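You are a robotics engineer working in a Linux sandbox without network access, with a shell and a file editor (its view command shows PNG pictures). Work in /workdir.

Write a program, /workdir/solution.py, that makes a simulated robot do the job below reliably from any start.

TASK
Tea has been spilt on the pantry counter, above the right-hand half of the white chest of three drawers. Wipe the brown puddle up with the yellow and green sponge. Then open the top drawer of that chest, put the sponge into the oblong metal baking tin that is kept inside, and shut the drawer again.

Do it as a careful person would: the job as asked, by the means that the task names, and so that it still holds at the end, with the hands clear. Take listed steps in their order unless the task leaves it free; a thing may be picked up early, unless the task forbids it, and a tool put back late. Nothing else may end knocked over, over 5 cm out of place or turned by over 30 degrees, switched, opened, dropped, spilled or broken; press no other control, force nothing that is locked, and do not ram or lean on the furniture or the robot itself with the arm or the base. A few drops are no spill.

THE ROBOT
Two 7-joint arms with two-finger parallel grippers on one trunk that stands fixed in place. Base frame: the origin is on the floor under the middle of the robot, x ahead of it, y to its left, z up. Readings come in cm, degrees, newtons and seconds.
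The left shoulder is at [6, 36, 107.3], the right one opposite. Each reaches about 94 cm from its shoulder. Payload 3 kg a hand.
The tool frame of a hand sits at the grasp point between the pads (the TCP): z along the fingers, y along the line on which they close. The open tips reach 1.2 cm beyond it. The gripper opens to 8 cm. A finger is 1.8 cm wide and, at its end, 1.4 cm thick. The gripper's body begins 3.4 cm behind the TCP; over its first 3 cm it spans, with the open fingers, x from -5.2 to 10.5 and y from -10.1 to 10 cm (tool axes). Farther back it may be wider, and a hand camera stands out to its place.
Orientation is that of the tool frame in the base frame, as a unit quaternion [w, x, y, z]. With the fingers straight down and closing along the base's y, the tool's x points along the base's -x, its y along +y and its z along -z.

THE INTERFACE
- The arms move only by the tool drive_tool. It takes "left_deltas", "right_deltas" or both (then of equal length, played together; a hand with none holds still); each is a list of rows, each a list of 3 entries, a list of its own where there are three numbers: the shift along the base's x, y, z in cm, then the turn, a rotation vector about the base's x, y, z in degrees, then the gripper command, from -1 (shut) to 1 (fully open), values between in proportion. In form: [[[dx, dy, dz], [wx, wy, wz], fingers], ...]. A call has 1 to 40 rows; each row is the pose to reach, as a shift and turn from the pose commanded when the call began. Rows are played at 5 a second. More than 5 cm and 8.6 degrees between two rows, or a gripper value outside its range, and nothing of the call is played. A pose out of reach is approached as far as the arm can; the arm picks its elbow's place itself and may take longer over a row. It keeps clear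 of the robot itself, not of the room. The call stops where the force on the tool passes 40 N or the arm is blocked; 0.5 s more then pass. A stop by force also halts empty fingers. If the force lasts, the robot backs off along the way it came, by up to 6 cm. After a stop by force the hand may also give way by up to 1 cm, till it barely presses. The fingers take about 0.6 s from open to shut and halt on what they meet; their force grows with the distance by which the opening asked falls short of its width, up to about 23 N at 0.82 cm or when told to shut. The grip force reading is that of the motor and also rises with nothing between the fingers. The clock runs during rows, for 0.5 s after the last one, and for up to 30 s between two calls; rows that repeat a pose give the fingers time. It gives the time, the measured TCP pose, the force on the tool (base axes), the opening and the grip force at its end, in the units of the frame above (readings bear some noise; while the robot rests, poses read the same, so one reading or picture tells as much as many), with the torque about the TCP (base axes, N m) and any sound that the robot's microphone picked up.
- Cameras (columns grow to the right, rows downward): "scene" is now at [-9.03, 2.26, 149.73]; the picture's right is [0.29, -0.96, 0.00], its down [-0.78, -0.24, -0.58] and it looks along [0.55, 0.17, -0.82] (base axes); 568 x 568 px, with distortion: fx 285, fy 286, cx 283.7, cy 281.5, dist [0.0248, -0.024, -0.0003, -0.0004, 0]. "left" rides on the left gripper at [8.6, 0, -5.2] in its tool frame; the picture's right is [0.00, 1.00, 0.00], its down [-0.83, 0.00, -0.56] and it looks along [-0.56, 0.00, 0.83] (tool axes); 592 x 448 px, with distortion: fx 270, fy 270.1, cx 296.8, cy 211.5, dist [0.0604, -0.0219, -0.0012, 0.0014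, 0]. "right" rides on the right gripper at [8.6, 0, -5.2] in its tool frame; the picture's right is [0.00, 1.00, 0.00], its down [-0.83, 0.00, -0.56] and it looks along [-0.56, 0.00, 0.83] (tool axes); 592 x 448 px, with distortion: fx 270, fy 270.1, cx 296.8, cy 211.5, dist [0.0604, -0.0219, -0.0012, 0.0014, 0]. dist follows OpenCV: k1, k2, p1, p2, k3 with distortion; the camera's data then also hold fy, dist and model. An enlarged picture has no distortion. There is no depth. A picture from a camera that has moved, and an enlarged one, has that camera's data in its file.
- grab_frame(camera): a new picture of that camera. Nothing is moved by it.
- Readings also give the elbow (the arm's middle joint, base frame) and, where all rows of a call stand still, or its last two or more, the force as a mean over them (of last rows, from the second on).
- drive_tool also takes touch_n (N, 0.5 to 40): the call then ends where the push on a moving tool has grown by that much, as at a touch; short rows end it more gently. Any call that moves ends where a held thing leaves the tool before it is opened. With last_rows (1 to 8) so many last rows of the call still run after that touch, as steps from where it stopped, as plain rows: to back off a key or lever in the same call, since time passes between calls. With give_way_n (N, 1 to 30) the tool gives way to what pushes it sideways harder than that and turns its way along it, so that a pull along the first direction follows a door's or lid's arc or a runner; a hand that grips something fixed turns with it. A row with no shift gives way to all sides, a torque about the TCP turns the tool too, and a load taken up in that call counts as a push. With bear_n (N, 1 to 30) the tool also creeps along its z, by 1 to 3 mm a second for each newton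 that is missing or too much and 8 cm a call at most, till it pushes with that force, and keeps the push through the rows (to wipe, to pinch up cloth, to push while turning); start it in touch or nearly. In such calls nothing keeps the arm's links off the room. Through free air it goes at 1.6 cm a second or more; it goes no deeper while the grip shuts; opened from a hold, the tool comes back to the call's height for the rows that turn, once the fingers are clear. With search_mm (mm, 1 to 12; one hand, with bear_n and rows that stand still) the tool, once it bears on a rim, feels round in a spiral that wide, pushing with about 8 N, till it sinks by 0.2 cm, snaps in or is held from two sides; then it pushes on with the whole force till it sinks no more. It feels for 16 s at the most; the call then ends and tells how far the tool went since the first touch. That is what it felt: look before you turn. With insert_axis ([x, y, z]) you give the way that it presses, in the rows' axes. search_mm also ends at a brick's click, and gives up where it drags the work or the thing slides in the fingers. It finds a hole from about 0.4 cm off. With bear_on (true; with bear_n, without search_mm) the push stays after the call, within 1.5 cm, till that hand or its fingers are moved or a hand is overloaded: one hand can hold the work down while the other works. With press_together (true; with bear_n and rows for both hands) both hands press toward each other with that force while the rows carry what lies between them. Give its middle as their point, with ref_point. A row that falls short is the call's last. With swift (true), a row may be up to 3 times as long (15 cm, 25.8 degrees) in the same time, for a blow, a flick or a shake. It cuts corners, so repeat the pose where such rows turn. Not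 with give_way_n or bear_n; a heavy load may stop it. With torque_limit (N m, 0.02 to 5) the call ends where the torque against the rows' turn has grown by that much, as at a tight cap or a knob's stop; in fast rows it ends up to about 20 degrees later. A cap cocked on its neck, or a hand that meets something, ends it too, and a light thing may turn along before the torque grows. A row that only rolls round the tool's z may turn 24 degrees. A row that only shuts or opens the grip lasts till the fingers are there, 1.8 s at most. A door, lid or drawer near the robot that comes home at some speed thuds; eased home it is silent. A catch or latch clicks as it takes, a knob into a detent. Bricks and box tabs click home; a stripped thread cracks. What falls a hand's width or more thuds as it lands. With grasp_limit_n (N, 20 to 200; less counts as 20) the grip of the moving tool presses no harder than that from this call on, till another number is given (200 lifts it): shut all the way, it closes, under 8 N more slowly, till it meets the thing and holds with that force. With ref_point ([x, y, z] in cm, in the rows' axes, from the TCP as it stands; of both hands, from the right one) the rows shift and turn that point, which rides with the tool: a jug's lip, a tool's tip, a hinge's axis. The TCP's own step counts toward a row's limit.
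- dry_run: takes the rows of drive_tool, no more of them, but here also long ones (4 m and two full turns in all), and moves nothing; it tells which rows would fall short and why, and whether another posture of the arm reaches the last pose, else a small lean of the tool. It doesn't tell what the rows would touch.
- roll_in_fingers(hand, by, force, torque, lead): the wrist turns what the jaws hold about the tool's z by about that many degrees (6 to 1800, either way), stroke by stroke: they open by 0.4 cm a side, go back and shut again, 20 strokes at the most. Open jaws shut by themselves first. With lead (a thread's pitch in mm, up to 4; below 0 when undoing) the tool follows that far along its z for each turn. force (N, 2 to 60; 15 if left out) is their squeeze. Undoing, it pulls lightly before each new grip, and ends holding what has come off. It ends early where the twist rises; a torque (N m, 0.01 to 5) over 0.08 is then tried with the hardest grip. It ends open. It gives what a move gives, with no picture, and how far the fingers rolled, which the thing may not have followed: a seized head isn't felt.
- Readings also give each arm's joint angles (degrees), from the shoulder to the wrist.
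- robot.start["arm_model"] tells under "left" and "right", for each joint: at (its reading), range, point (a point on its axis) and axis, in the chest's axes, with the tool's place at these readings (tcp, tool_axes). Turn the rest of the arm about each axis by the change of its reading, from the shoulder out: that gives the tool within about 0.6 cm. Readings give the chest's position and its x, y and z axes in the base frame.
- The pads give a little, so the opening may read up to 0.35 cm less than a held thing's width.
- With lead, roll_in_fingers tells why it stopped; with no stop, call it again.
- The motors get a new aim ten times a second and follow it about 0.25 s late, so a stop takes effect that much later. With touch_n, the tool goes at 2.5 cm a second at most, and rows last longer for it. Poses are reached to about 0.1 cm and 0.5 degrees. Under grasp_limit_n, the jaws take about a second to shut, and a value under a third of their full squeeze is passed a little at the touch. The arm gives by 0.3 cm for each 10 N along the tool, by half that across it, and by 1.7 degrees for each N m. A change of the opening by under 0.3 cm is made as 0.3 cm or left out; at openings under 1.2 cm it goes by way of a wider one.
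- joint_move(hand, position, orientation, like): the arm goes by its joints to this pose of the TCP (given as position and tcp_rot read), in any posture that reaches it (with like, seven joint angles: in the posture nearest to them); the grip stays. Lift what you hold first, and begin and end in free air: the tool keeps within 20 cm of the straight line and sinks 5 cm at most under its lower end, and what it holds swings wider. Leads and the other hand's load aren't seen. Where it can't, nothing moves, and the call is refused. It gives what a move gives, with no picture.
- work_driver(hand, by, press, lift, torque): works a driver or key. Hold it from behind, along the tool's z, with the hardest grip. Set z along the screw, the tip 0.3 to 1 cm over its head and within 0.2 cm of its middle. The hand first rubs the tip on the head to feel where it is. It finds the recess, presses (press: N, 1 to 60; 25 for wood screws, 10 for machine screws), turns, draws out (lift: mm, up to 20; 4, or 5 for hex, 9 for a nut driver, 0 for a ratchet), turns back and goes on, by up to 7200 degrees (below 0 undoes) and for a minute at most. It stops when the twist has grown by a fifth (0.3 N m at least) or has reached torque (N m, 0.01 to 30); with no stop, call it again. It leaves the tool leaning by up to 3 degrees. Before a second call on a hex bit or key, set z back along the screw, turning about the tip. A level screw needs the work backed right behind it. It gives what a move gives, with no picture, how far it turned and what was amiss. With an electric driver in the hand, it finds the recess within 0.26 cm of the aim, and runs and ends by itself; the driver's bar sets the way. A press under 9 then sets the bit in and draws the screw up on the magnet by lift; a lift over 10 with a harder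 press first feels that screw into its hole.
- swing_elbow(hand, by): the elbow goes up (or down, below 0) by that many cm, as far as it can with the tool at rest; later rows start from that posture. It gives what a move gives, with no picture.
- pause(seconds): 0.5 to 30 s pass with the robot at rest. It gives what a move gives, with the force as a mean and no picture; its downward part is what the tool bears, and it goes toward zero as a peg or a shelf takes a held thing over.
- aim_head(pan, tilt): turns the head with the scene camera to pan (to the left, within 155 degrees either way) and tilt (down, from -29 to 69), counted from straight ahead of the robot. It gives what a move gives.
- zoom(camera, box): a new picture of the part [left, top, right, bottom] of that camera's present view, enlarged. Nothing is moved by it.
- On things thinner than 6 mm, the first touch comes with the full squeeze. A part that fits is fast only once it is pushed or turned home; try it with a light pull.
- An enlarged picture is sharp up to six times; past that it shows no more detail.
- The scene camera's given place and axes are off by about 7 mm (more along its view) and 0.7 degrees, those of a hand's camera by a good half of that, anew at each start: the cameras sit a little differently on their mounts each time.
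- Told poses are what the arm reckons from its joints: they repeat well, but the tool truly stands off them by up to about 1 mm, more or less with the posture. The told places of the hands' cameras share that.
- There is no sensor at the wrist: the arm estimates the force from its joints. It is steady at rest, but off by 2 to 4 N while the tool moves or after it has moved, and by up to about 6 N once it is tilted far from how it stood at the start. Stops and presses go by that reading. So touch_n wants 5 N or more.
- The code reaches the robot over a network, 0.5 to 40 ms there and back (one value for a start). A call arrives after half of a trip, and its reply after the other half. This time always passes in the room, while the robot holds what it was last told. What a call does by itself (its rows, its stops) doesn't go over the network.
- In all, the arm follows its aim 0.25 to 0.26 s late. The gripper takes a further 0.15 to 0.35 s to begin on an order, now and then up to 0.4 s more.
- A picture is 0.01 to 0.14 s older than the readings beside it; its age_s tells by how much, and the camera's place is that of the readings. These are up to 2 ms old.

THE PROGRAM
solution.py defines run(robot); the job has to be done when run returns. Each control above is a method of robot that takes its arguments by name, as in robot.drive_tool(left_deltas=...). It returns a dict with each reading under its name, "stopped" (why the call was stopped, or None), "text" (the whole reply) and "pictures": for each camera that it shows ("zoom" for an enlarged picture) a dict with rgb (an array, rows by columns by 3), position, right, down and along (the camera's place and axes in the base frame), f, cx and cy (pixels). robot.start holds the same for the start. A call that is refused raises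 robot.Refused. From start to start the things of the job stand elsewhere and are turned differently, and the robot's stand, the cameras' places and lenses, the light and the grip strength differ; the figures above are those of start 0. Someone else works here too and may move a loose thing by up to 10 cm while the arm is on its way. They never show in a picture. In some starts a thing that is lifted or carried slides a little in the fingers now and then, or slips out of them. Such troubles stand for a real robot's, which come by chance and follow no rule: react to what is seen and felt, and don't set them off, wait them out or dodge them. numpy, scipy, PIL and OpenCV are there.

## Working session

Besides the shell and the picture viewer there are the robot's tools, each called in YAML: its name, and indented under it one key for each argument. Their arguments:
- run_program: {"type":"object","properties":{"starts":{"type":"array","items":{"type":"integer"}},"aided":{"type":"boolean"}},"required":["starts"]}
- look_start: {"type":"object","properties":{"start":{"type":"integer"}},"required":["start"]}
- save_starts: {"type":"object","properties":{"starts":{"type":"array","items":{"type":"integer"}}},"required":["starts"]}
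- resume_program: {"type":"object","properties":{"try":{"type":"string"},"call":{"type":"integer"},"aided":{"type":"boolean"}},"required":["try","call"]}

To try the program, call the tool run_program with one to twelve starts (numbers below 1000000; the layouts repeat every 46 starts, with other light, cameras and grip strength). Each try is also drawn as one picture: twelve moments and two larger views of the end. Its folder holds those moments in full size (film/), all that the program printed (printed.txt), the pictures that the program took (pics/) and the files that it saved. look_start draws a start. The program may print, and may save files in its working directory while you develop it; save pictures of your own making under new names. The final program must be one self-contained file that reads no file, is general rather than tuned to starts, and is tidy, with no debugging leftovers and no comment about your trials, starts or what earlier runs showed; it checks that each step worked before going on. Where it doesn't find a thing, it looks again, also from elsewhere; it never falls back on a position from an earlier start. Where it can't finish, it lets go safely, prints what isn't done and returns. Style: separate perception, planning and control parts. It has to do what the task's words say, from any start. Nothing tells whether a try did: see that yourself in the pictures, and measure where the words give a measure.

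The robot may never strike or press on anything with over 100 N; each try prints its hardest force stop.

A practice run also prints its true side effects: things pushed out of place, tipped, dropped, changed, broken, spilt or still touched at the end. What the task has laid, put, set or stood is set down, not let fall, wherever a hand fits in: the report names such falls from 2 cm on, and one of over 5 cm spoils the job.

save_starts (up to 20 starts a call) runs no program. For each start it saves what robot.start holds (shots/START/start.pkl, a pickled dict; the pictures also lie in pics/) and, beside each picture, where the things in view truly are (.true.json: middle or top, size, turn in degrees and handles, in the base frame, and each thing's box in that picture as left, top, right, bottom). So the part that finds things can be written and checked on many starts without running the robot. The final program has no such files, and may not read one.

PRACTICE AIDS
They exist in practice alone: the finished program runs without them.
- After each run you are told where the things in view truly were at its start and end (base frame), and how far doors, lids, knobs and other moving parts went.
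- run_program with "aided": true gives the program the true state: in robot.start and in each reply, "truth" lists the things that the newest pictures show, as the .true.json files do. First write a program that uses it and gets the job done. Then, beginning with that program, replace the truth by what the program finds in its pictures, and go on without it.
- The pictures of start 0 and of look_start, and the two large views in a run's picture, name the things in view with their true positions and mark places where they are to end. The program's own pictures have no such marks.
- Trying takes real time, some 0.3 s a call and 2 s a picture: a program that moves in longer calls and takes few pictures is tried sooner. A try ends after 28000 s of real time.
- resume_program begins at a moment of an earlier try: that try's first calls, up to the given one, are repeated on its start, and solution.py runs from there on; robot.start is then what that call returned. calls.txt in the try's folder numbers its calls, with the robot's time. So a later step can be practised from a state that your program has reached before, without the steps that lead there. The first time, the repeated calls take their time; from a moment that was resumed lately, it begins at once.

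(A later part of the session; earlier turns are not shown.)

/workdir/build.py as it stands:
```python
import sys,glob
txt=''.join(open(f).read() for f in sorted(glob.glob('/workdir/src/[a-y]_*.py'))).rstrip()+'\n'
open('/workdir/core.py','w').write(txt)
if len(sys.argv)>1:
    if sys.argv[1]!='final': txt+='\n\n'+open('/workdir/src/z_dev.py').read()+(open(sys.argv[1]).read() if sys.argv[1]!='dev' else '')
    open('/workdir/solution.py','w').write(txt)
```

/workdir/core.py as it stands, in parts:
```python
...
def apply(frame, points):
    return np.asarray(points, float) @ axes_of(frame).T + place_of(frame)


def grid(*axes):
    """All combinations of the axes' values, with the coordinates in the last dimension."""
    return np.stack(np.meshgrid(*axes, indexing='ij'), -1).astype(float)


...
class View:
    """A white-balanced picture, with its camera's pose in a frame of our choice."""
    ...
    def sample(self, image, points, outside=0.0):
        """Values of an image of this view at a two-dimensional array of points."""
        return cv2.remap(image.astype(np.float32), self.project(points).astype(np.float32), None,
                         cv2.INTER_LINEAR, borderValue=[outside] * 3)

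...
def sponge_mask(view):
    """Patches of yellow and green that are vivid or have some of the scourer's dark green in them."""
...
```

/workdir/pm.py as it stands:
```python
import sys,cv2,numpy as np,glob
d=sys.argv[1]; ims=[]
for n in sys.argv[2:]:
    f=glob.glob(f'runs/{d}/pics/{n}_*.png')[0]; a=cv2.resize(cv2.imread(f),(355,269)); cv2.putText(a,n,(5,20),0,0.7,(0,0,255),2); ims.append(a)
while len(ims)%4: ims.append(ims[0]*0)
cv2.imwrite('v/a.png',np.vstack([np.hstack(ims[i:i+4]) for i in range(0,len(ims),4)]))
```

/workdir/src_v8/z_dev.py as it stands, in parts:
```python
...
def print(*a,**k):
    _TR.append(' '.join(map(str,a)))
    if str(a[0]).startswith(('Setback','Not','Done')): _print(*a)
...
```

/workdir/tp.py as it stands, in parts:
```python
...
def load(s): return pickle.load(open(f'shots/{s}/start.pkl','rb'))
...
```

resume_program:
  try: "042_start39"
  call: 66

```text
start 39: the program ran to its end; ended at 234 s after 22 calls; force stops 0; side effects: none; picture: runs/043_start39/film.png
truly, at the start (base frame, cm): sponge middle [63.1, 22.3, 89.1]; top pantry drawer middle [67.5, 32.3, 67.0], slid to 0.0 (shut 0.0, open 29.6); loaf pan middle [89.4, 23.1, 64.4], turned -135.0 degrees; black tea box middle [50.8, 48.7, 90.3], turned -130.0 degrees; wooden tray middle [56.0, 51.1, 90.4], turned -135.0 degrees; chai tea box middle [44.1, 55.4, 90.3], turned -136.0 degrees; lemon tea box middle [58.5, 56.4, 90.3], turned -133.0 degrees; mint tea box middle [51.8, 63.1, 90.3], turned -139.0 degrees; kettle switch middle [75.7, 34.2, 91.3], turned to 0.0 degrees (shut 0.0, open 14.0); kettle lid middle [86.3, 31.0, 109.0], turned to -0.0 degrees (shut 0.0, open 82.0); kettle middle [84.3, 29.1, 98.9], turned -135.0 degrees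; kettle plug middle [84.9, 55.2, 103.0], turned -45.0 degrees; rice cooker cook button middle [100.1, 12.2, 100.0], slid to -0.0 (shut 0.0, open 0.3)
truly, at the end (base frame, cm): sponge middle [66.9, 22.4, 89.1]; top pantry drawer middle [51.3, 16.1, 67.0], slid to 22.89 (shut 0.0, open 29.6); loaf pan middle [73.2, 7.0, 64.4], turned -135.0 degrees; kettle switch middle [75.7, 34.2, 91.3], turned to 0.0 degrees (shut 0.0, open 14.0); kettle middle [84.3, 29.1, 98.9], turned -135.0 degrees; kettle base middle [86.5, 31.3, 88.6], turned -135.0 degrees; kettle lid middle [86.3, 31.0, 109.0], turned to -0.0 degrees (shut 0.0, open 82.0); kettle cord middle [87.9, 41.8, 89.7]; peppermint box middle [59.7, 23.3, 64.9], turned -45.0 degrees; black tea box middle [50.8, 48.7, 90.3], turned -130.0 degrees; wooden tray middle [56.0, 51.1, 90.4], turned -135.0 degrees; peppermint box middle [54.3, 17.9, 64.9], turned -48.0 degrees; garlic bulb middle [63.8, 16.8, 62.9], turned -48.0 degrees; microwave timer dial middle [61.0, -54.8, 101.2], turned to 0.0 degrees (shut 0.0, open 180.0); rooibos box middle [52.6, 30.2, 64.9], turned -42.0 degrees; garlic bulb middle [58.2, 10.5, 62.8], turned -41.0 degrees
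truly, parts that move: top pantry drawer slides from 0 (shut) to 296 (open) mm: 0 at the start, 0 to 228.9 on the way, 228.9 at the end; kettle switch turns from 0 (shut) to 14 (open) degrees: 0 at the start, 0 to 0 on the way, 0 at the end; kettle lid turns from 0 (shut) to 82 (open) degrees: -0 at the start, -0 to -0 on the way, -0 at the end; rice cooker cook button slides from 0 (shut) to 3 (open) mm: -0 at the start, -0 to -0 on the way, -0 at the end; microwave door turns from 0 (shut) to 95 (open) degrees: 0 at the start, 0 to 0 on the way, 0 at the end; microwave stop button slides from 0 (shut) to 3 (open) mm: -0 at the start, -0 to -0 on the way, -0 at the end; microwave start button slides from 0 (shut) to 3 (open) mm: -0 at the start, -0 to -0 on the way, -0 at the end; toaster cancel button slides from 0 (shut) to 2 (open) mm: -0 at the start, -0 to -0 on the way, -0 at the end
taken
shut 4.79 4.6 None
lift 4.79 4.3 None
pause 4.79 5.0 None
pause 4.79 4.6 None
pause 4.79 4.4 None
pause 4.79 4.2 None
4.2 4.41 5.2 None
3.8 4.03 5.8 None
3.4 3.69 6.5 None
3.0 3.23 8.6 None
2.5 2.81 9.9 None
2.0 2.47 12.2 None
down 2.51 13.9 None
open 7.98 0.1 None
('empty', 4.6) 4.56 0.2 None
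('empty', 4.2) 4.18 0.0 None
('empty', 3.8) 3.76 0.0 None
('empty', 3.4) 3.38 0.1 None
('empty', 3.0) 2.96 0.0 None
('empty', 2.5) 2.47 0.1 None
('empty', 2.0) 1.98 0.1 None
```

```bash
cd /workdir && cat > solution.py <<'E'
import numpy as np
def run(robot):
    S=robot.start
    print(S['text'][:900])
    def show(tag,S): print(tag,S['left_gripper_width'],S['left_gripper_force'],S['stopped'])
    show('start',S)
    robot.grab_frame(camera='left')
    for i in range(6): show('pause',robot.pause(seconds=0.5))
    robot.grab_frame(camera='left')
    raise ValueError('experiment')
E
```

```text
(no output)
```

resume_program:
  try: "042_start39"
  call: 68

```text
start 39: the program crashed; ended at 208 s after 8 calls; force stops 0; side effects: spare sponge is still touched; picture: runs/044_start39/film.png
truly, at the start (base frame, cm): sponge middle [63.1, 22.3, 89.1]; top pantry drawer middle [67.5, 32.3, 67.0], slid to 0.0 (shut 0.0, open 29.6); loaf pan middle [89.4, 23.1, 64.4], turned -135.0 degrees; black tea box middle [50.8, 48.7, 90.3], turned -130.0 degrees; wooden tray middle [56.0, 51.1, 90.4], turned -135.0 degrees; chai tea box middle [44.1, 55.4, 90.3], turned -136.0 degrees; lemon tea box middle [58.5, 56.4, 90.3], turned -133.0 degrees; mint tea box middle [51.8, 63.1, 90.3], turned -139.0 degrees; kettle switch middle [75.7, 34.2, 91.3], turned to 0.0 degrees (shut 0.0, open 14.0); kettle lid middle [86.3, 31.0, 109.0], turned to -0.0 degrees (shut 0.0, open 82.0); kettle middle [84.3, 29.1, 98.9], turned -135.0 degrees; kettle plug middle [84.9, 55.2, 103.0], turned -45.0 degrees; rice cooker cook button middle [100.1, 12.2, 100.0], slid to -0.0 (shut 0.0, open 0.3)
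truly, at the end (base frame, cm): sponge middle [66.7, 22.3, 94.2]; top pantry drawer middle [51.3, 16.1, 67.0], slid to 22.89 (shut 0.0, open 29.6); loaf pan middle [73.2, 7.0, 64.4], turned -135.0 degrees; kettle switch middle [75.7, 34.2, 91.3], turned to 0.0 degrees (shut 0.0, open 14.0); kettle middle [84.3, 29.1, 98.9], turned -135.0 degrees; kettle base middle [86.5, 31.3, 88.6], turned -135.0 degrees; kettle lid middle [86.3, 31.0, 109.0], turned to -0.0 degrees (shut 0.0, open 82.0); peppermint box middle [59.7, 23.3, 64.9], turned -45.0 degrees; kettle cord middle [87.9, 41.8, 89.7]; black tea box middle [50.8, 48.7, 90.3], turned -130.0 degrees; wooden tray middle [56.0, 51.1, 90.4], turned -135.0 degrees; peppermint box middle [54.3, 17.9, 64.9], turned -48.0 degrees; garlic bulb middle [63.8, 16.8, 62.9], turned -48.0 degrees; microwave timer dial middle [61.0, -54.8, 101.2], turned to 0.0 degrees (shut 0.0, open 180.0); rooibos box middle [52.6, 30.2, 64.9], turned -42.0 degrees; garlic bulb middle [58.2, 10.5, 62.8], turned -41.0 degrees
truly, parts that move: top pantry drawer slides from 0 (shut) to 296 (open) mm: 0 at the start, 0 to 228.9 on the way, 228.9 at the end; kettle switch turns from 0 (shut) to 14 (open) degrees: 0 at the start, 0 to 0 on the way, 0 at the end; kettle lid turns from 0 (shut) to 82 (open) degrees: -0 at the start, -0 to -0 on the way, -0 at the end; rice cooker cook button slides from 0 (shut) to 3 (open) mm: -0 at the start, -0 to -0 on the way, -0 at the end; microwave timer dial turns from 0 (shut) to 180 (open) degrees: 0 at the start, 0 to 0 on the way, 0 at the end
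time_s: 202.4
left_position: [65.07, 20.46, 95.42]
left_tcp_rot: [0.118, -0.378, 0.915, 0.078]
left_ft_force: [-1.2, -1.2, -0.9]
left_torque: [0.17, -0.15, -0.19]
left_gripper_width: 4.79
left_gripper_force: 5.0
left_joint angles: [16.2, 16.8, 1.7, 115.8, -23.1, 45.1, 78.8]
left_elbow: [22.29, 31.0, 135.18]
right_position: [33.92, -44.82, 118.51]
right_tcp_rot: [0.001, 0.001, 1.0, 0.0]
right_ft_force: [1.6, -0.3, -1.0]
right_torque: [0.09, -0.07, -0.31]
right_gripper_width: 8.02
right_gripper_force: 0.1
right_joint angles: [10.6, -52.7, -18.7, 143.4, -14.8, 87.8, -0.3]
right_elbow: [-13.63, -42.39, 132.6]
left joints allow a turn about the tool's z of: [300.0, -40.0]
chest position: [0.02, 0.01, 107.31]
chest axes: [[1.0, 0.0, -0.0001], [0.0, 1.0, 0.0], [0.0001, 0.0, 1.0]]
head pan, tilt: [24.2, 50.3]
start 4.79 5.0 None
pause 4.79 4.2 None
pause 4.79 4.3 None
pause 4.79 4.8 None
pause 4.79 4.7 None
pause 4.79 4.5 None
pause 4.79 5.0 None
Traceback (most recent call last):
  File "solution.py", line 10, in run
    raise ValueError('experiment')
ValueError: experiment
```

```bash
cd /workdir && python3 build.py dev && sed -n 17,45p runs/042_start39/calls.txt | tr '\n' ';'
```

```text
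17 54.1 s drive_tool;18 54.1 s grab_frame;19 57.9 s drive_tool;20 57.9 s grab_frame;21 60.8 s drive_tool;22 61.9 s drive_tool;23 67.7 s drive_tool;24 69.4 s drive_tool;25 77.9 s drive_tool;26 86.4 s drive_tool;27 87.1 s drive_tool;28 95.6 s drive_tool;29 104.1 s drive_tool;30 104.8 s drive_tool;31 105.5 s drive_tool;32 108.5 s drive_tool;33 110.2 s drive_tool;34 112.5 s drive_tool;35 113.6 s drive_tool;36 115.2 s joint_move;37 116.7 s drive_tool;38 116.8 s grab_frame;39 119.7 s joint_move;40 121.4 s joint_move;41 122.9 s drive_tool;42 124.4 s drive_tool;43 130.1 s drive_tool;44 130.8 s drive_tool;45 132.7 s drive_tool;
```

run_program:
  starts: [39]

```text
start 39: the program ran to its end; ended at 299 s after 114 calls; force stops 0; side effects: none; picture: runs/045_start39/film.png
truly, at the start (base frame, cm): sponge middle [63.1, 22.3, 89.1]; top pantry drawer middle [67.5, 32.3, 67.0], slid to 0.0 (shut 0.0, open 29.6); loaf pan middle [89.4, 23.1, 64.4], turned -135.0 degrees; black tea box middle [50.8, 48.7, 90.3], turned -130.0 degrees; wooden tray middle [56.0, 51.1, 90.4], turned -135.0 degrees; chai tea box middle [44.1, 55.4, 90.3], turned -136.0 degrees; lemon tea box middle [58.5, 56.4, 90.3], turned -133.0 degrees; mint tea box middle [51.8, 63.1, 90.3], turned -139.0 degrees; kettle switch middle [75.7, 34.2, 91.3], turned to 0.0 degrees (shut 0.0, open 14.0); kettle lid middle [86.3, 31.0, 109.0], turned to -0.0 degrees (shut 0.0, open 82.0); kettle middle [84.3, 29.1, 98.9], turned -135.0 degrees; kettle plug middle [84.9, 55.2, 103.0], turned -45.0 degrees; rice cooker cook button middle [100.1, 12.2, 100.0], slid to -0.0 (shut 0.0, open 0.3)
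truly, at the end (base frame, cm): sponge middle [86.8, 25.8, 63.4]; top pantry drawer middle [67.5, 32.3, 67.0], slid to 0.0 (shut 0.0, open 29.6); loaf pan middle [89.4, 23.1, 64.4], turned -135.0 degrees; chai tea box middle [44.1, 55.4, 90.3], turned -136.0 degrees; black tea box middle [50.8, 48.7, 90.3], turned -130.0 degrees; microwave timer dial middle [61.0, -54.8, 101.2], turned to 0.0 degrees (shut 0.0, open 180.0); microwave start button middle [60.3, -56.6, 94.9], slid to -0.0 (shut 0.0, open 0.3); wooden tray middle [56.0, 51.1, 90.4], turned -135.0 degrees; mint tea box middle [51.8, 63.1, 90.3], turned -139.0 degrees; microwave stop button middle [62.9, -54.0, 94.9], slid to -0.0 (shut 0.0, open 0.3); lemon tea box middle [58.5, 56.4, 90.3], turned -133.0 degrees; slotted wooden block middle [52.8, -72.7, 97.5], turned -139.0 degrees
truly, parts that move: top pantry drawer slides from 0 (shut) to 296 (open) mm: 0 at the start, 0 to 227.7 on the way, 0 at the end; kettle switch turns from 0 (shut) to 14 (open) degrees: 0 at the start, 0 to 0 on the way, 0 at the end; kettle lid turns from 0 (shut) to 82 (open) degrees: -0 at the start, -0 to -0 on the way, -0 at the end; rice cooker cook button slides from 0 (shut) to 3 (open) mm: -0 at the start, -0 to -0 on the way, -0 at the end; microwave door turns from 0 (shut) to 95 (open) degrees: 0 at the start, 0 to 0 on the way, 0 at the end; microwave stop button slides from 0 (shut) to 3 (open) mm: -0 at the start, -0 to -0 on the way, -0 at the end; microwave start button slides from 0 (shut) to 3 (open) mm: -0 at the start, -0 to -0 on the way, -0 at the end; toaster cancel button slides from 0 (shut) to 2 (open) mm: -0 at the start, -0 to -0 on the way, -0 at the end
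Done.
```

```bash
cd /workdir && grep -n -A16 "plan right take_sponge" runs/045_start39/trace.txt | tail -20 | cut -c1-200; diff <(cat runs/042_start39/calls.txt|head -70) <(head -70 runs/045_start39/calls.txt) | head -30; cat runs/042_start39/printed.txt; ls runs/042_start39/film; cat runs/042_start39/pics/083_left.json; cat runs/043_start39/calls.txt | head -70 | tail -8; diff runs/042_start39/solution.py final_042.py
```

```text
18:plan right take_sponge 46.3 in 13s (5.7 -2.8 97.0|0.17 -0.25 -0.95|-90) (5.7 -2.8 90.0|0.17 -0.48 -0.86|-90) (5.7 -2.8 94.7|0.17 -0.48 -0.86|-90) (5.7 -5.9 94.7|0.17 -0.48 -0.86|-90) (7.1 -12.0 92.
19-plan left take_sponge 13.8 in 14s (5.7 -2.8 97.0|0.01 -0.26 -0.97|-90) (5.7 -2.8 90.0|0.01 -0.45 -0.89|-90) (5.7 -2.8 92.7|0.01 -0.45 -0.89|-90) (5.6 -10.2 92.7|0.01 -0.45 -0.89|-90) (5.4 -13.5 92.
20-  #14 follow right [[11, -53, -19, 143, -15, 88, 0]]
21-  #16 follow left [[0, 8, 12, 129, 12, 31, -43]]
22-  #17 55s l (5.7 -2.8 97.0|0.01 -0.26 -0.97|-90) w8.0/0.0 F[-1, 0, -2] q[5, 8, 7, 129, 13, 31, -44]  
23-  view 4 #18 left grasp
24-  sponge ('(5.50 -3.90 89.10 yaw 90.0)', array([9. , 6.2, 3.2]))
25-  #19 58s l (5.5 -2.6 89.9|0.01 -0.45 -0.89|-90) w8.0/0.0 F[-3, -1, -2] q[-9, 16, 24, 134, 41, 11, -72] {'touch_n': 7} 
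26-  view 5 #20 left grasp
27-  match 0.93
28-  #21 61s l (5.5 -2.5 89.9|0.01 -0.45 -0.89|-90) w3.5/9.1 F[-2, 0, 1] q[-9, 16, 24, 134, 41, 11, -72]  
29-  #22 62s l (5.7 -2.9 92.6|0.01 -0.45 -0.89|-90) w3.4/8.1 F[-1, 0, -1] q[-8, 13, 22, 134, 38, 14, -67]  
30-  #23 68s l (5.4 -13.4 92.0|0.44 0.11 -0.89|13) w3.4/8.2 F[-2, 1, 0] q[71, 46, -56, 103, 14, 45, 75]  
31-  #24 69s l (5.4 -13.5 89.8|0.44 0.10 -0.89|14) w3.5/9.8 F[1, 2, 3] q[70, 48, -54, 103, 15, 43, 75] {'touch_n': 10} 
32-  #25 78s l (12.0 -19.4 89.6|0.44 0.11 -0.89|13) w3.5/9.2 F[-3, 3, 6] q[54, 58, -48, 79, 16, 52, 73]  
33-  #26 86s l (5.6 -14.6 89.7|0.44 0.10 -0.89|14) w3.5/9.2 F[1, -3, 1] q[68, 49, -53, 101, 15, 43, 75]  
34-  #27 87s l (5.3 -13.5 89.6|0.44 0.10 -0.89|13) w3.5/9.3 F[1, -2, 2] q[70, 48, -54, 103, 15, 42, 75]  
2,3c2,3
< 2 3.3 s joint_move
< 3 4.8 s drive_tool
---
> 2 3.4 s joint_move
> 3 4.9 s drive_tool
6,10c6,10
< 6 11.3 s drive_tool
< 7 13.9 s joint_move
< 8 15.8 s joint_move
< 9 18.1 s drive_tool
< 10 18.1 s grab_frame
---
> 6 11.4 s drive_tool
> 7 13.4 s joint_move
> 8 15.9 s joint_move
> 9 18.2 s drive_tool
> 10 18.2 s grab_frame
12,22c12,22
< 12 18.2 s grab_frame
< 13 47.5 s joint_move
< 14 49.4 s joint_move
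< 15 51.1 s joint_move
< 16 52.6 s joint_move
< 17 54.1 s drive_tool
< 18 54.1 s grab_frame
< 19 57.9 s drive_tool
< 20 57.9 s grab_frame
< 21 60.8 s drive_tool
< 22 61.9 s drive_tool
Setback: the sponge is no longer in the fingers.
Setback: neither arm has room for the next move.
Setback: the sponge is no longer in the fingers.
Setback: neither arm has room for the next move.
Setback: the sponge is no longer in the fingers.
Not done: put the sponge into the tin (several tries came to nothing).
00_0s.png
01_14s.png
02_53s.png
03_78s.png
04_104s.png
05_117s.png
06_146s.png
07_192s.png
08_249s.png
09_326s.png
10_408s.png
11_470s.png
{"position": [58.34, 13.51, 92.69], "right": [-0.7121, 0.7002, 0.051], "down": [0.4793, 0.4318, 0.7641], "along": [0.5129, 0.5687, -0.6431], "f": 270.0, "cx": 296.8, "cy": 211.5, "fy": 270.1, "dist": [0.0604, -0.0219, -0.0012, 0.0014, 0], "model": "radial", "age_s": 0.03}63 194.9 s drive_tool
64 194.9 s grab_frame
65 198.7 s drive_tool
66 198.7 s grab_frame
67 200.6 s drive_tool
68 201.8 s drive_tool
69 201.8 s grab_frame
70 202.8 s pause
```

```bash
cd /workdir && python3 pm.py 042_start39 089 104 132 147 && python3 - <<'E'
import cv2,numpy as np,glob
a=cv2.imread('/workdir/v/a.png')
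fs=sorted(glob.glob('/workdir/runs/044_start39/pics/*left.png'))[-2:]+sorted(glob.glob('/workdir/runs/043_start39/pics/*left.png'))[-1:]+['/workdir/runs/042_start39/pics/083_left.png']
print(fs)
cv2.imwrite('/workdir/v/a.png',np.vstack([a,np.hstack([cv2.resize(cv2.imread(f),(355,269)) for f in fs])]))
E
```

```text
['/workdir/runs/044_start39/pics/088_left.png', '/workdir/runs/044_start39/pics/095_left.png', '/workdir/runs/043_start39/pics/087_left.png', '/workdir/runs/042_start39/pics/083_left.png']
```

View /workdir/v/a.png

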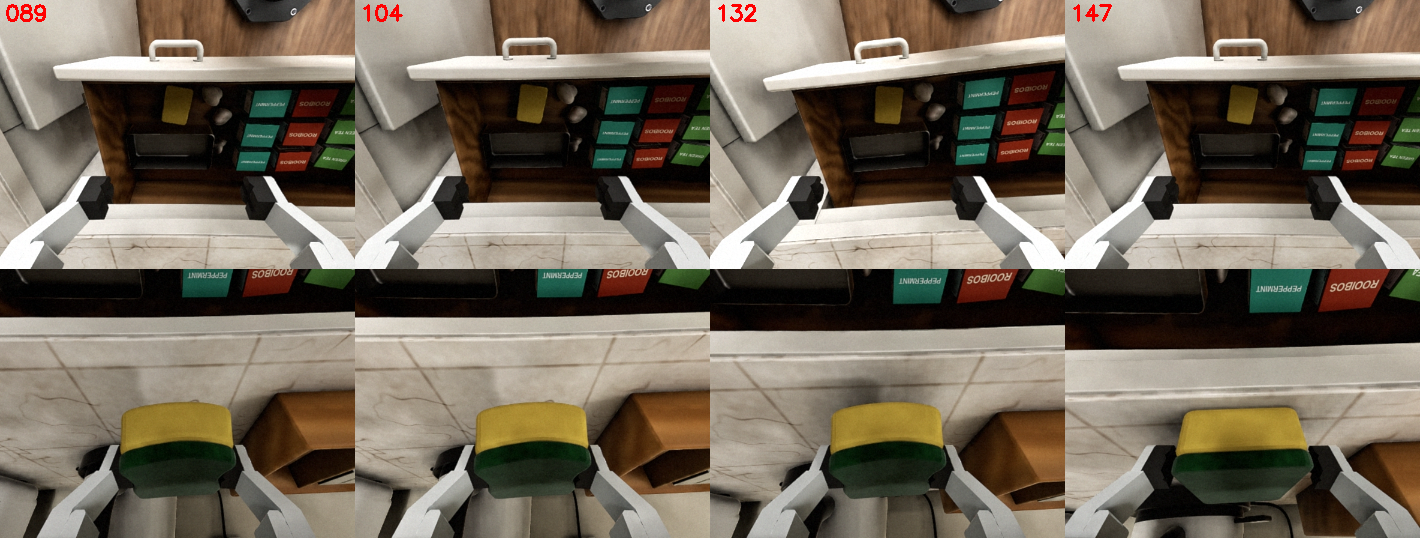

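```bash
cd /workdir && cat > solution.py <<'E'
def run(robot):
    print(robot.start['text'][:300])
    robot.grab_frame(camera='left')
    raise ValueError('experiment')
E
```

```text
(no output)
```

resume_program:
  try: "042_start39"
  call: 102

```text
start 39: the program crashed; ended at 308 s after 1 calls; force stops 0; side effects: spare sponge was dropped, not set down; sponge was let fall 31 cm into its place; picture: runs/046_start39/film.png
truly, at the start (base frame, cm): sponge middle [63.1, 22.3, 89.1]; top pantry drawer middle [67.5, 32.3, 67.0], slid to 0.0 (shut 0.0, open 29.6); loaf pan middle [89.4, 23.1, 64.4], turned -135.0 degrees; black tea box middle [50.8, 48.7, 90.3], turned -130.0 degrees; wooden tray middle [56.0, 51.1, 90.4], turned -135.0 degrees; chai tea box middle [44.1, 55.4, 90.3], turned -136.0 degrees; lemon tea box middle [58.5, 56.4, 90.3], turned -133.0 degrees; mint tea box middle [51.8, 63.1, 90.3], turned -139.0 degrees; kettle switch middle [75.7, 34.2, 91.3], turned to 0.0 degrees (shut 0.0, open 14.0); kettle lid middle [86.3, 31.0, 109.0], turned to -0.0 degrees (shut 0.0, open 82.0); kettle middle [84.3, 29.1, 98.9], turned -135.0 degrees; kettle plug middle [84.9, 55.2, 103.0], turned -45.0 degrees; rice cooker cook button middle [100.1, 12.2, 100.0], slid to -0.0 (shut 0.0, open 0.3)
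truly, at the end (base frame, cm): sponge middle [64.1, 0.3, 63.0]; top pantry drawer middle [51.3, 16.1, 67.0], slid to 22.89 (shut 0.0, open 29.6); loaf pan middle [73.2, 7.0, 64.4], turned -135.0 degrees; garlic bulb middle [55.8, 4.3, 62.5], turned -56.0 degrees; garlic bulb middle [58.2, 10.5, 62.8], turned -41.0 degrees; garlic bulb middle [63.8, 16.8, 62.9], turned -48.0 degrees; peppermint box middle [48.5, 12.7, 64.9], turned -45.0 degrees; peppermint box middle [54.3, 17.9, 64.9], turned -48.0 degrees; peppermint box middle [59.7, 23.3, 64.9], turned -45.0 degrees; rooibos box middle [42.0, 19.1, 64.9], turned -44.0 degrees; rooibos box middle [47.2, 24.5, 64.9], turned -46.0 degrees; rooibos box middle [52.6, 30.2, 64.9], turned -42.0 degrees; microwave timer dial middle [61.0, -54.8, 101.2], turned to 0.0 degrees (shut 0.0, open 180.0); microwave start button middle [60.3, -56.6, 94.9], slid to -0.0 (shut 0.0, open 0.3); green tea box middle [34.7, 25.7, 64.9], turned -46.0 degrees; green tea box middle [39.9, 30.9, 64.9], turned -47.0 degrees
truly, parts that move: top pantry drawer slides from 0 (shut) to 296 (open) mm: 0 at the start, 0 to 228.9 on the way, 228.9 at the end; kettle switch turns from 0 (shut) to 14 (open) degrees: 0 at the start, 0 to 0 on the way, 0 at the end; kettle lid turns from 0 (shut) to 82 (open) degrees: -0 at the start, -0 to -0 on the way, -0 at the end; rice cooker cook button slides from 0 (shut) to 3 (open) mm: -0 at the start, -0 to -0 on the way, -0 at the end; microwave timer dial turns from 0 (shut) to 180 (open) degrees: 0 at the start, 0 to 0 on the way, 0 at the end; toaster browning dial turns from 0 (shut) to 250 (open) degrees: 100 at the start, 100 to 100 on the way, 100 at the end; microwave start button slides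 from 0 (shut) to 3 (open) mm: -0 at the start, -0 to -0 on the way, -0 at the end; toaster cancel button slides from 0 (shut) to 2 (open) mm: -0 at the start, -0 to -0 on the way, -0 at the end
time_s: 308.2
left_position: [63.3, 1.35, 69.55]
left_tcp_rot: [0.003, 0.947, 0.276, -0.162]
left_ft_force: [-2.5, 0.0, -0.4]
left_mean force: [-2.49, -0.08, -0.31]
left_torque: [-0.09, -0.13, -0.09]
left_gripper_width: 2.39
left_gripper_force: 0.1
left_joint angles: [0.3, 70.7, 37.7, 76.6, -28.8, 5
Traceback (most recent call last):
  File "solution.py", line 4, in run
    raise ValueError('experiment')
ValueError: experiment
```

```bash
cd /workdir && export OMP_NUM_THREADS=1 && cp final_042.py solution.py && cat > t1.py <<'E'
import pickle, numpy as np, cv2, glob, re
from core import *
rows=[];empty=[]
def between(v,tool):
    pts=apply(tool,grid([0],np.linspace(-1.2,1.2,7),np.linspace(-0.5,2.5,7))[0])
    return v.sample(sponge_mask(v),pts).mean()
for f in sorted(glob.glob('runs/03[5-7]*/log.pkl')+glob.glob('runs/04[015]*/log.pkl')):
    L=pickle.load(open(f,'rb'))
    for i,e in enumerate(L):
        if not e['hand']: continue
        v=View(e['picture'],np.linalg.inv(e['base'])); b=between(v,e['tools'][e['hand']])
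        if e['caller']=='stow':
            p=L[i-1]; pv=View(p['picture'],np.linalg.inv(p['base']))
            def box(v):
                n,lab,st,c=cv2.connectedComponentsWithStats(sponge_mask(v).astype(np.uint8)); k=1+st[1:,4].argmax(); return st[k,1],st[k,1]+st[k,3]
            d=np.subtract(box(v),box(pv))
            rows.append((f[5:-8].replace('_start',':'),round(float(b),2),*d.tolist()))
        elif e['caller']=='views' or (e['caller']=='grasp' and L[i-1]['caller']!='grasp'): empty.append(b)
print(*rows); print(np.sort(empty)[-10:].round(2),len(empty))
E
python3 t1.py
```

```text
('035:146', 0.43, -8, -52) ('035:657', 1.0, -7, -15) ('035:709', 1.0, -4, -6) ('035:756', 1.0, -2, -6) ('035:832', 1.0, -10, -13) ('036:657', 0.86, -3, 4) ('036:709', 0.84, -10, -6) ('036:756', 1.0, -5, 11) ('036:782', 0.48, -9, -19) ('036:832', 0.88, -5, -5) ('037:1015', 0.97, -7, -15) ('037:1065', 0.83, -6, 10) ('037:1114', 0.48, -6, -13) ('037:1164', 0.57, -7, -12) ('037:1225', 0.88, -5, -2) ('037:1248', 1.0, -12, -10) ('037:1312', 1.0, -9, -5) ('037:1362', 0.86, -14, -5) ('037:1401', 1.0, -6, -6) ('037:1449', 0.86, -12, -15) ('037:921', 0.9, -6, -16) ('037:968', 1.0, -3, -10) ('040:1845', 0.81, -5, -30) ('040:1895', 0.71, -7, -9) ('040:1943', 0.57, -7, -15) ('040:1990', 0.75, -8, -37) ('040:2039', 0.71, -12, -13) ('040:2087', 0.82, -8, 6) ('040:2134', 0.91, -5, -13) ('040:2184', 0.71, -9, -18) ('040:2233', 0.58, -9, -15) ('040:2280', 1.0, 1, -1) ('040:2327', 1.0, -11, -11) ('040:2376', 1.0, -9, -9) ('041:2392', 0.36, -6, -25) ('041:2442', 0.86, -10, -2) ('041:2492', 0.63, -6, 0) ('041:2543', 1.0, -9, -10) ('041:2595', 1.0, -10, -5) ('041:2642', 0.62, -8, -16) ('041:2642', 0.68, -12, -9) ('041:2699', 0.86, -2, -6) ('041:2746', 0.71, -9, -10) ('041:2793', 0.71, -12, -9) ('041:2809',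 0.71, -10, -11) ('041:2859', 0.71, -11, -13) ('045:39', 0.73, -9, -4)
[0.06 0.07 0.11 0.12 0.14 0.29 0.29 0.69 0.71 0.71] 539
```

```bash
cd /workdir && wc -l src/*.py && cat src/h_job.py
```

```text
  105 src/a_head.py
  131 src/b_see.py
  117 src/c_see.py
  242 src/d_model.py
  133 src/e_search.py
  233 src/f_motions.py
  117 src/g_control.py
  432 src/h_job.py
   53 src/z_dev.py
 1563 total
# ------------------------------------------------------------------------------------------------
# The job
# ------------------------------------------------------------------------------------------------
# A spot to look from is the place of the camera and the point that it faces.
COUNTER_SPOTS = [((-15, -14, 108), (7, -14, 87)), ((-8, -24, 110), (10, -12, 87)), ((-8, 0, 112), (12, -8, 87))]
DRAWER_SPOTS = [((-23, -20, 102), (-5, -20, 66)), ((-18, -10, 98), (0, -20, 66)), ((-26, -26, 106), (0, -18, 66))]
SLIT_PARTLY_SEEN, SLIT_WHOLLY_SEEN = 0.25, 0.47
WIPE_LAPS, WIPE_SQUASH = 2, 0.35


def other(hand):
    return HANDS[hand == 'left']


class Job:
    def __init__(self, robot):
        self.rig = Rig(robot)
        self.planner = None
        self.rests = {}
        self.busy = None
        self.spot = None
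        self.opening = 0.0
        self.tin = None
        self.tin_drawn = False
        self.tea = None
        self.sponge = None
        self.hold = None

    # Moving about

    def room(self, opening=None):
        if opening is not None:
            return pantry(self.rig.base, opening)
        return pantry(self.rig.base, self.opening, self.tin)

    def settle_frame(self, base):
        self.rig.set_base(base)
        self.planner = Planner(self.rig.arms)

    def bystander(self, hand):
        """The spheres of the other arm, as it will stand while this hand works."""
        idle = other(hand)
        return self.rig.arms[idle].spheres(self.rests.get(idle, self.rig.joints(idle)))

    def plan(self, motion, hands=HANDS, stay=False):
        """The best feasible plan and the route to its start, or None."""
        plans = []
        for hand in sorted(hands, key=lambda hand: hand != (self.busy or 'right')):
            plan = self.planner.plan_for(hand, motion, self.rig.joints(hand), self.bystander(hand), stay)
            route = [] if stay or plan is None else self.route(hand, plan.joints, plan.legs[0].width)
            if plan is not None and route is not None:
                plans.append(plan._replace(route=route, cost=plan.cost + 2 * len(plans)))
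                if plan.cost < 1.5 * len(plan.legs):
                    break
        return min(plans, key=lambda plan: plan.cost, default=None)

    def route(self, hand, joints, width):
        leg = Leg(self.room(), max(width, self.rig.width[hand]))
        return self.planner.route(hand, self.rig.joints(hand), joints, leg, self.bystander(hand))

    def begin(self, plan):
        """Bring the plan's hand to the first corner of its path."""
        if plan is None:
            raise Setback('neither arm has room for the next move')
        if self.busy != plan.hand:
            self.rest()
        self.busy, self.spot = plan.hand, None
        self.rig.follow(plan.hand, plan.route)
        self.rig.width[plan.hand] = plan.legs[0].width
        self.rig.move(plan.hand, [plan.corners[0]] * 3)
        return plan

    def rest(self):
        if self.busy:
            route = self.route(self.busy, self.rests[self.busy], 0)
            if route is None:
                raise Setback(f'the {self.busy} arm finds no way back')
            self.rig.follow(self.busy, route)
            self.busy = self.spot = None

    def views(self, spots):
        """Pictures by a hand's camera, from one spot after the other."""
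        for spot in spots:
            if spot != self.spot:
                plan = self.plan(look_motion(self.room(), *np.array(spot)))
                if plan is None:
                    continue
                self.begin(plan)
                self.spot = spot
            yield self.rig.hand_view(self.busy)

    # Finding things

    def sight_chest(self):
        """Fix the chest's frame roughly by the head, and draw both hands back."""
        rig = self.rig
        pan, tilt = rig.state['head pan, tilt']
        aims = [(0, 35), (pan - 35, tilt), (pan + 35, tilt)]
        clearness, chest = find_chest(rig.head_view())
        while clearness < SLIT_PARTLY_SEEN:
            if not aims:
                raise Failure('the chest of drawers is not to be seen')
            rig.aim_head(*aims.pop())
            clearness, chest = find_chest(rig.head_view())
        self.settle_frame(np.linalg.inv(chest))
        for hand in HANDS:
            self.rests[hand] = self.begin(self.plan(rest_motion(self.room(), rig.base, hand), [hand])).joints
            self.busy = None
        if clearness < SLIT_WHOLLY_SEEN:
            x, y, z = apply(chest, [0, 0, SLIT_Z]) - rig.robot.start['pictures']['scene']['position']
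            rig.aim_head(np.degrees(np.arctan2(y, x)), np.degrees(np.arctan2(-z, np.hypot(x, y))))
            clearness_now, chest = find_chest(rig.head_view())
            if clearness_now > clearness:
                self.settle_frame(np.linalg.inv(chest))
        return True

    def measure_chest(self):
        """Correct the chest's frame by a hand's camera; returns whether little was left to correct."""
        for view in self.views(COUNTER_SPOTS):
            error = chest_error(view)
            if error is not None:
                self.settle_frame(np.linalg.inv(error) @ self.rig.base)
                if np.abs(place_of(error)).max() > 3.5:
                    self.spot = None
                return self.spot is not None
        raise Failure('the chest of drawers cannot be made out from close by')

    def sponge_in(self, view):
        """The sponge on the counter or else on the floor of the open drawer, or None."""
        sponge = find_sponge(view, COUNTER_Z, (-2, 30), (-45, 20))
        if sponge is None and self.opening > 0:
            return find_sponge(view, DRAWER_FLOOR, (FRONT_BACK - self.opening - 1, 15), (-DRAWER_HALF - 1, -5))
        return sponge

    def locate_sponge(self):
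        for view in self.views(COUNTER_SPOTS + (DRAWER_SPOTS if self.opening > 0 else [])):
            self.sponge = self.sponge_in(view)
            if self.sponge:
                return
        raise Failure('the sponge is not to be seen')

    def locate_tea(self, spots):
        """Note the outline of the tea, if there is any to be seen."""
        for view in self.views(spots):
            tea = find_tea(view)
            if len(tea) > 40:
                self.tea = cv2.convexHull(tea.astype(np.float32))[:, 0]
                return

    def measure_opening(self, spots):
        for view in self.views(spots):
            opening = drawer_opening(view)
            if opening is not None:
                self.opening = max(opening, 0)
                return opening
        raise Failure("the drawer's front is not to be seen")

    def look_into_tin(self):
        """Note where the tin is; returns whether the sponge lies in it."""
        for view in self.views(DRAWER_SPOTS):
            self.tin = find_tin(view, self.opening)
            if self.tin is not None:
                return sponge_in_tin(view, self.tin)
        raise Failure('the baking tin is not to be seen')

    # Handling the sponge

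    def take_sponge(self, onward, grip):
        """Grasp and lift the sponge so that the onward motion can follow; returns the plan."""
        self.locate_sponge()
        for _ in range(8):
            plan = self.plan(after_pick(self.room(), self.sponge, onward, grip))
            if plan is None and has_moved(pose([*FREE_PLACE, self.sponge.pose[2, 3]]), self.sponge.pose):
                self.free_sponge()
            elif plan is not None and self.grasp(self.begin(plan)):
                return plan
        raise Failure('neither hand finds a way to take the sponge there')

    def free_sponge(self):
        """Bring the sponge to a place with more room: carried if the fingers fit round it, else slid."""
        before = self.sponge.pose
        plan = self.plan(after_pick(self.room(), self.sponge, set_down_motion(self.room()), FETCHING_GRIP))
        if plan is not None and self.grasp(self.begin(plan)):
            self.set_sponge_down(plan)
        elif not has_moved(before, self.sponge.pose):
            self.drag_sponge()
        self.locate_sponge()

    def drag_sponge(self):
        plan = self.begin(self.plan(drag_motion(self.room(), self.sponge)))
        self.rig.drive(plan.hand, plan.corners[1:3], 0.5, touch_n=15)
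        self.rig.move(plan.hand, [lifted(self.rig.tool(plan.hand), 5)])

    def grasp(self, plan):
        """From the hover, take the sponge if it still lies where the plan has it; returns whether it did.

        Down in the drawer the hand shades it too much for a close look; there the grip has to tell.
        """
        rig, planned = self.rig, self.sponge
        shaded = planned.pose[2, 3] < FRONT_TOP
        seen = planned if shaded else self.sponge_in(rig.hand_view(plan.hand))
        if seen is not None:
            self.sponge = seen._replace(pose=aligned(seen.pose, planned.pose))
            if has_moved(planned.pose, seen.pose):
                return False
            hover, grasp = self.sponge.pose @ np.linalg.inv(planned.pose) @ plan.corners[:2]
            touched = rig.drive(plan.hand, [hover, grasp], 1, touch_n=7)
            if not touched and (shaded or sponge_match(rig.hand_view(plan.hand), seen) > 0.45):
                rig.set_fingers(plan.hand, plan.legs[1].width)
                self.hold = plan.legs[1].hold
                self.carry([plan.corners[2]], 1)
                return True
            rig.move(plan.hand, [hover])
        self.locate_sponge()
        return False

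    def carry(self, corners, step=2.0, **options):
        """Drive with the sponge in the fingers; with touch_n, returns whether it met something."""
        stopped = self.rig.drive(self.busy, corners, step, **options)
        if not self.rig.gripping(self.busy):
            self.hold = None
            raise Setback('the sponge is no longer in the fingers')
        if stopped and not options:
            raise Setback(f'the {self.busy} hand was held up: {stopped}')
        return stopped

    def lay_down(self, way, down):
        """Carry the sponge along the way, lower it until it rests and let go."""
        self.carry(way)
        self.carry([down], 0.4, touch_n=5)
        self.hold = None
        self.rig.set_fingers(self.busy, 8)
        self.rig.move(self.busy, [lifted(down, 7)])

    def set_sponge_down(self, plan):
        *_, via, over, down, _ = plan.corners
        self.lay_down([via, over], down)

    def let_go_safely(self):
        """Lower a sponge that is still held onto whatever lies under it, and let go."""
        if self.hold:
            self.hold, start = None, self.rig.tool(self.busy)
            self.rig.drive(self.busy, [lifted(start, DRAWER_FLOOR - start[2, 3])], 0.4, touch_n=5)
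            self.rig.set_fingers(self.busy, RELEASE_WIDTH)
            self.rig.drive(self.busy, [lifted(start, 3)])

    def let_go_in_tin(self, clear, over):
        """Open the fingers gently, and wider as they rise, so that they take nothing with them."""
        rig, hand = self.rig, self.busy
        self.hold = None
        for _ in range(3):
            for width in np.linspace(RELEASE_WIDTH - 1.6, RELEASE_WIDTH, 5):
                rig.set_fingers(hand, width)
            if rig.finger_gap(hand) > RELEASE_WIDTH - 0.3:
                break
            rig.set_fingers(hand, rig.finger_gap(hand) - 0.8)
            rig.move(hand, [lifted(rig.tool(hand), 0.6)])
        for stop in np.linspace(rig.tool(hand), clear, 4):
            rig.move(hand, [stop], 0.5)
            rig.set_fingers(hand, widest_release(self.room(), [stop, clear, over]))

    # The steps

    def persist(self, step, tries=5):
        """Do a step until it reports that it has worked."""
        for _ in range(tries):
            try:
                if step():
                    return
            except Setback as setback:
                print(f'Setback: {setback}.')
            finally:
                self.let_go_safely()
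        raise Failure('several tries came to nothing')

    def wipe(self):
        """Returns whether the counter is dry afterwards."""
        rig = self.rig
        if self.tea is None:
            self.locate_tea(COUNTER_SPOTS)
        if self.tea is None:
            raise Failure('the tea is not to be seen')
        plan = self.take_sponge(wipe_motion(self.room(), self.tea), WIPING_GRIP)
        _, grasp, start, via, over, *lap, _ = plan.corners
        lap = lifted(np.array(lap), -WIPE_SQUASH)
        try:
            self.carry([via, over])
            self.carry(lap[:1], 0.4, touch_n=10)
            for _ in range(WIPE_LAPS):
                self.carry(lap, 1.0)
            self.tea = None
        finally:
            rig.drive(plan.hand, [lifted(rig.tool(plan.hand), 2.5)])
            if self.hold:
                onward = in_hand(rig.tool(plan.hand), self.hold, set_down_motion(self.room()))
                aside = self.plan(onward, [plan.hand], stay=True)
                if aside is None:
                    self.lay_down([over, via, start], grasp)
                else:
                    self.set_sponge_down(aside)
        self.locate_tea(COUNTER_SPOTS[:1])
        return self.tea is None

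    def open_drawer(self):
        """Returns whether the drawer is out as far as it can come."""
        wanted, before = free_travel(self.rig.base), self.opening
        if before < 8:
            self.pull_handle(wanted)
        else:
            self.hook_front(wanted)
        opening = self.measure_opening(DRAWER_SPOTS)
        return opening > wanted - 1 or wanted - 4 < opening < before + 0.5

    def pull_handle(self, wanted):
        rig = self.rig
        plan = self.begin(self.plan(handle_motion(self.room, self.opening, wanted)))
        _, grasp, pulled, _ = plan.corners
        hand = plan.hand
        try:
            rig.move(hand, [backed(grasp, 3.5)], touch_n=8)
            if not rig.drive(hand, [backed(grasp, -1)], 0.15, touch_n=6):
                raise Setback("the fingers did not meet the drawer's front")
            rig.move(hand, [backed(rig.tool(hand), 0.5)])
            for width in 1.75, 1.3, 0:
                rig.set_fingers(hand, width, give_way_n=5)
            start = rig.tool(hand)
            goal = shifted(start, place_of(pulled) - place_of(grasp))
            if not rig.drive(hand, [goal], 1, touch_n=34):
                rig.drive(hand, [goal], 0.3, touch_n=10)
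            self.opening += start[0, 3] - rig.tool(hand)[0, 3]
        finally:
            rig.set_fingers(hand, HANDLE_WIDTH)
            rig.drive(hand, [backed(rig.tool(hand), 4)], 1)

    def hook_front(self, wanted):
        rig = self.rig
        plan = self.begin(self.plan(hook_motion(self.room, self.opening, wanted)))
        _, hooked, pulled, _, _ = plan.corners
        try:
            rig.move(plan.hand, [hooked], 1, touch_n=8)
            if not rig.drive(plan.hand, [pulled], 1, touch_n=34):
                rig.drive(plan.hand, [pulled], 0.3, touch_n=10)
            self.opening = wanted
        finally:
            clear = shifted(rig.tool(plan.hand), [1.5, 0, 0])
            rig.drive(plan.hand, [clear, lifted(clear, 6)])

    def draw_tin(self):
        """Bring a tin that reaches far back under the counter a little nearer, if there is room to."""
        rig, before = self.rig, self.tin
        plan = self.plan(tin_motion(self.room(), self.tin))
        if plan is None:
            return
        high, over, inside, hooked, drawn, *_ = self.begin(plan).corners
        try:
            rig.move(plan.hand, [over, inside], 1, touch_n=8)
            rig.drive(plan.hand, [hooked, drawn], 0.4, touch_n=10)
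        finally:
            clear = shifted(rig.tool(plan.hand), (place_of(inside) - place_of(hooked)) / 2)
            rig.drive(plan.hand, [clear, lifted(clear, 4), high], 1.5)
            self.look_into_tin()
            self.tin_drawn = has_moved(before, self.tin)

    def stow(self):
        """Returns whether the sponge lies in the tin."""
        rig = self.rig
        if self.look_into_tin():
            return True
        if abs(self.tin[0, 0]) > 0.8 and not self.tin_drawn:
            self.draw_tin()
        plan = self.take_sponge(stow_motion(self.room(), self.tin), STOWING_GRIP)
        _, grasp, start, high, low, over, final, clear = plan.corners[:8]
        way_out = []
        try:
            self.carry([high])
            tin = find_tin(rig.hand_view(plan.hand), self.opening)
            if tin is not None and has_moved(self.tin, tin, tolerance=2.2):
                raise Setback('the tin has been moved')
            for last, corner in (high, low), (low, over):
                way_out.insert(0, last)
                if self.carry([corner], 1, touch_n=9):
                    raise Setback('the hand met something in the drawer')
            way_out.insert(0, over)
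            self.carry([final], 0.4, touch_n=6)
            if rig.tool(plan.hand)[2, 3] > final[2, 3] + 1:
                raise Setback('the sponge does not go down into the tin')
            self.let_go_in_tin(clear, over)
        finally:
            rig.drive(plan.hand, way_out or [rig.tool(plan.hand)], 1.5)
            if self.hold:
                self.lay_down([start], grasp)
        return self.look_into_tin()

    def shut_drawer(self):
        """Returns whether the drawer is shut."""
        rig = self.rig
        self.tin = None
        plan = self.begin(self.plan(shut_motion(self.room, self.opening)))
        _, ready, begin, midway, home, away = plan.corners
        try:
            rig.move(plan.hand, [ready], touch_n=8)
            if not rig.drive(plan.hand, [begin, midway, shifted(home, [-1.5, 0, 0])], 1, touch_n=34):
                push = -rig.force(plan.hand)[0]
                rig.drive(plan.hand, [shifted(home, [0.6, 0, 0])], 0.15, touch_n=np.clip(32 - push, 8, 32))
            self.opening = max(home[0, 3] - rig.tool(plan.hand)[0, 3], 0)
        finally:
            rig.drive(plan.hand, [shifted(rig.tool(plan.hand), place_of(away) - place_of(home))])
        return self.measure_opening(COUNTER_SPOTS[:1] + DRAWER_SPOTS) < 0.6


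def run(robot):
    job = Job(robot)
    steps = {'find the chest of drawers': job.sight_chest,
             'measure where it stands': job.measure_chest,
             'wipe up the tea': job.wipe,
             'open the drawer': job.open_drawer,
             'put the sponge into the tin': job.stow,
             'shut the drawer': job.shut_drawer}
    undone = []
    for name, step in steps.items():
        if undone and not (step == job.shut_drawer and job.opening > 0):
            undone.append(name)
            continue
        try:
            job.persist(step)
        except (Failure, robot.Refused) as reason:
            undone.append(f'{name} ({reason})')
    try:
        job.rest()
    except (Setback, robot.Refused) as reason:
        undone.append(f'draw the hand back ({reason})')
    print(f"Not done: {'; '.join(undone)}." if undone else 'Done.')
```

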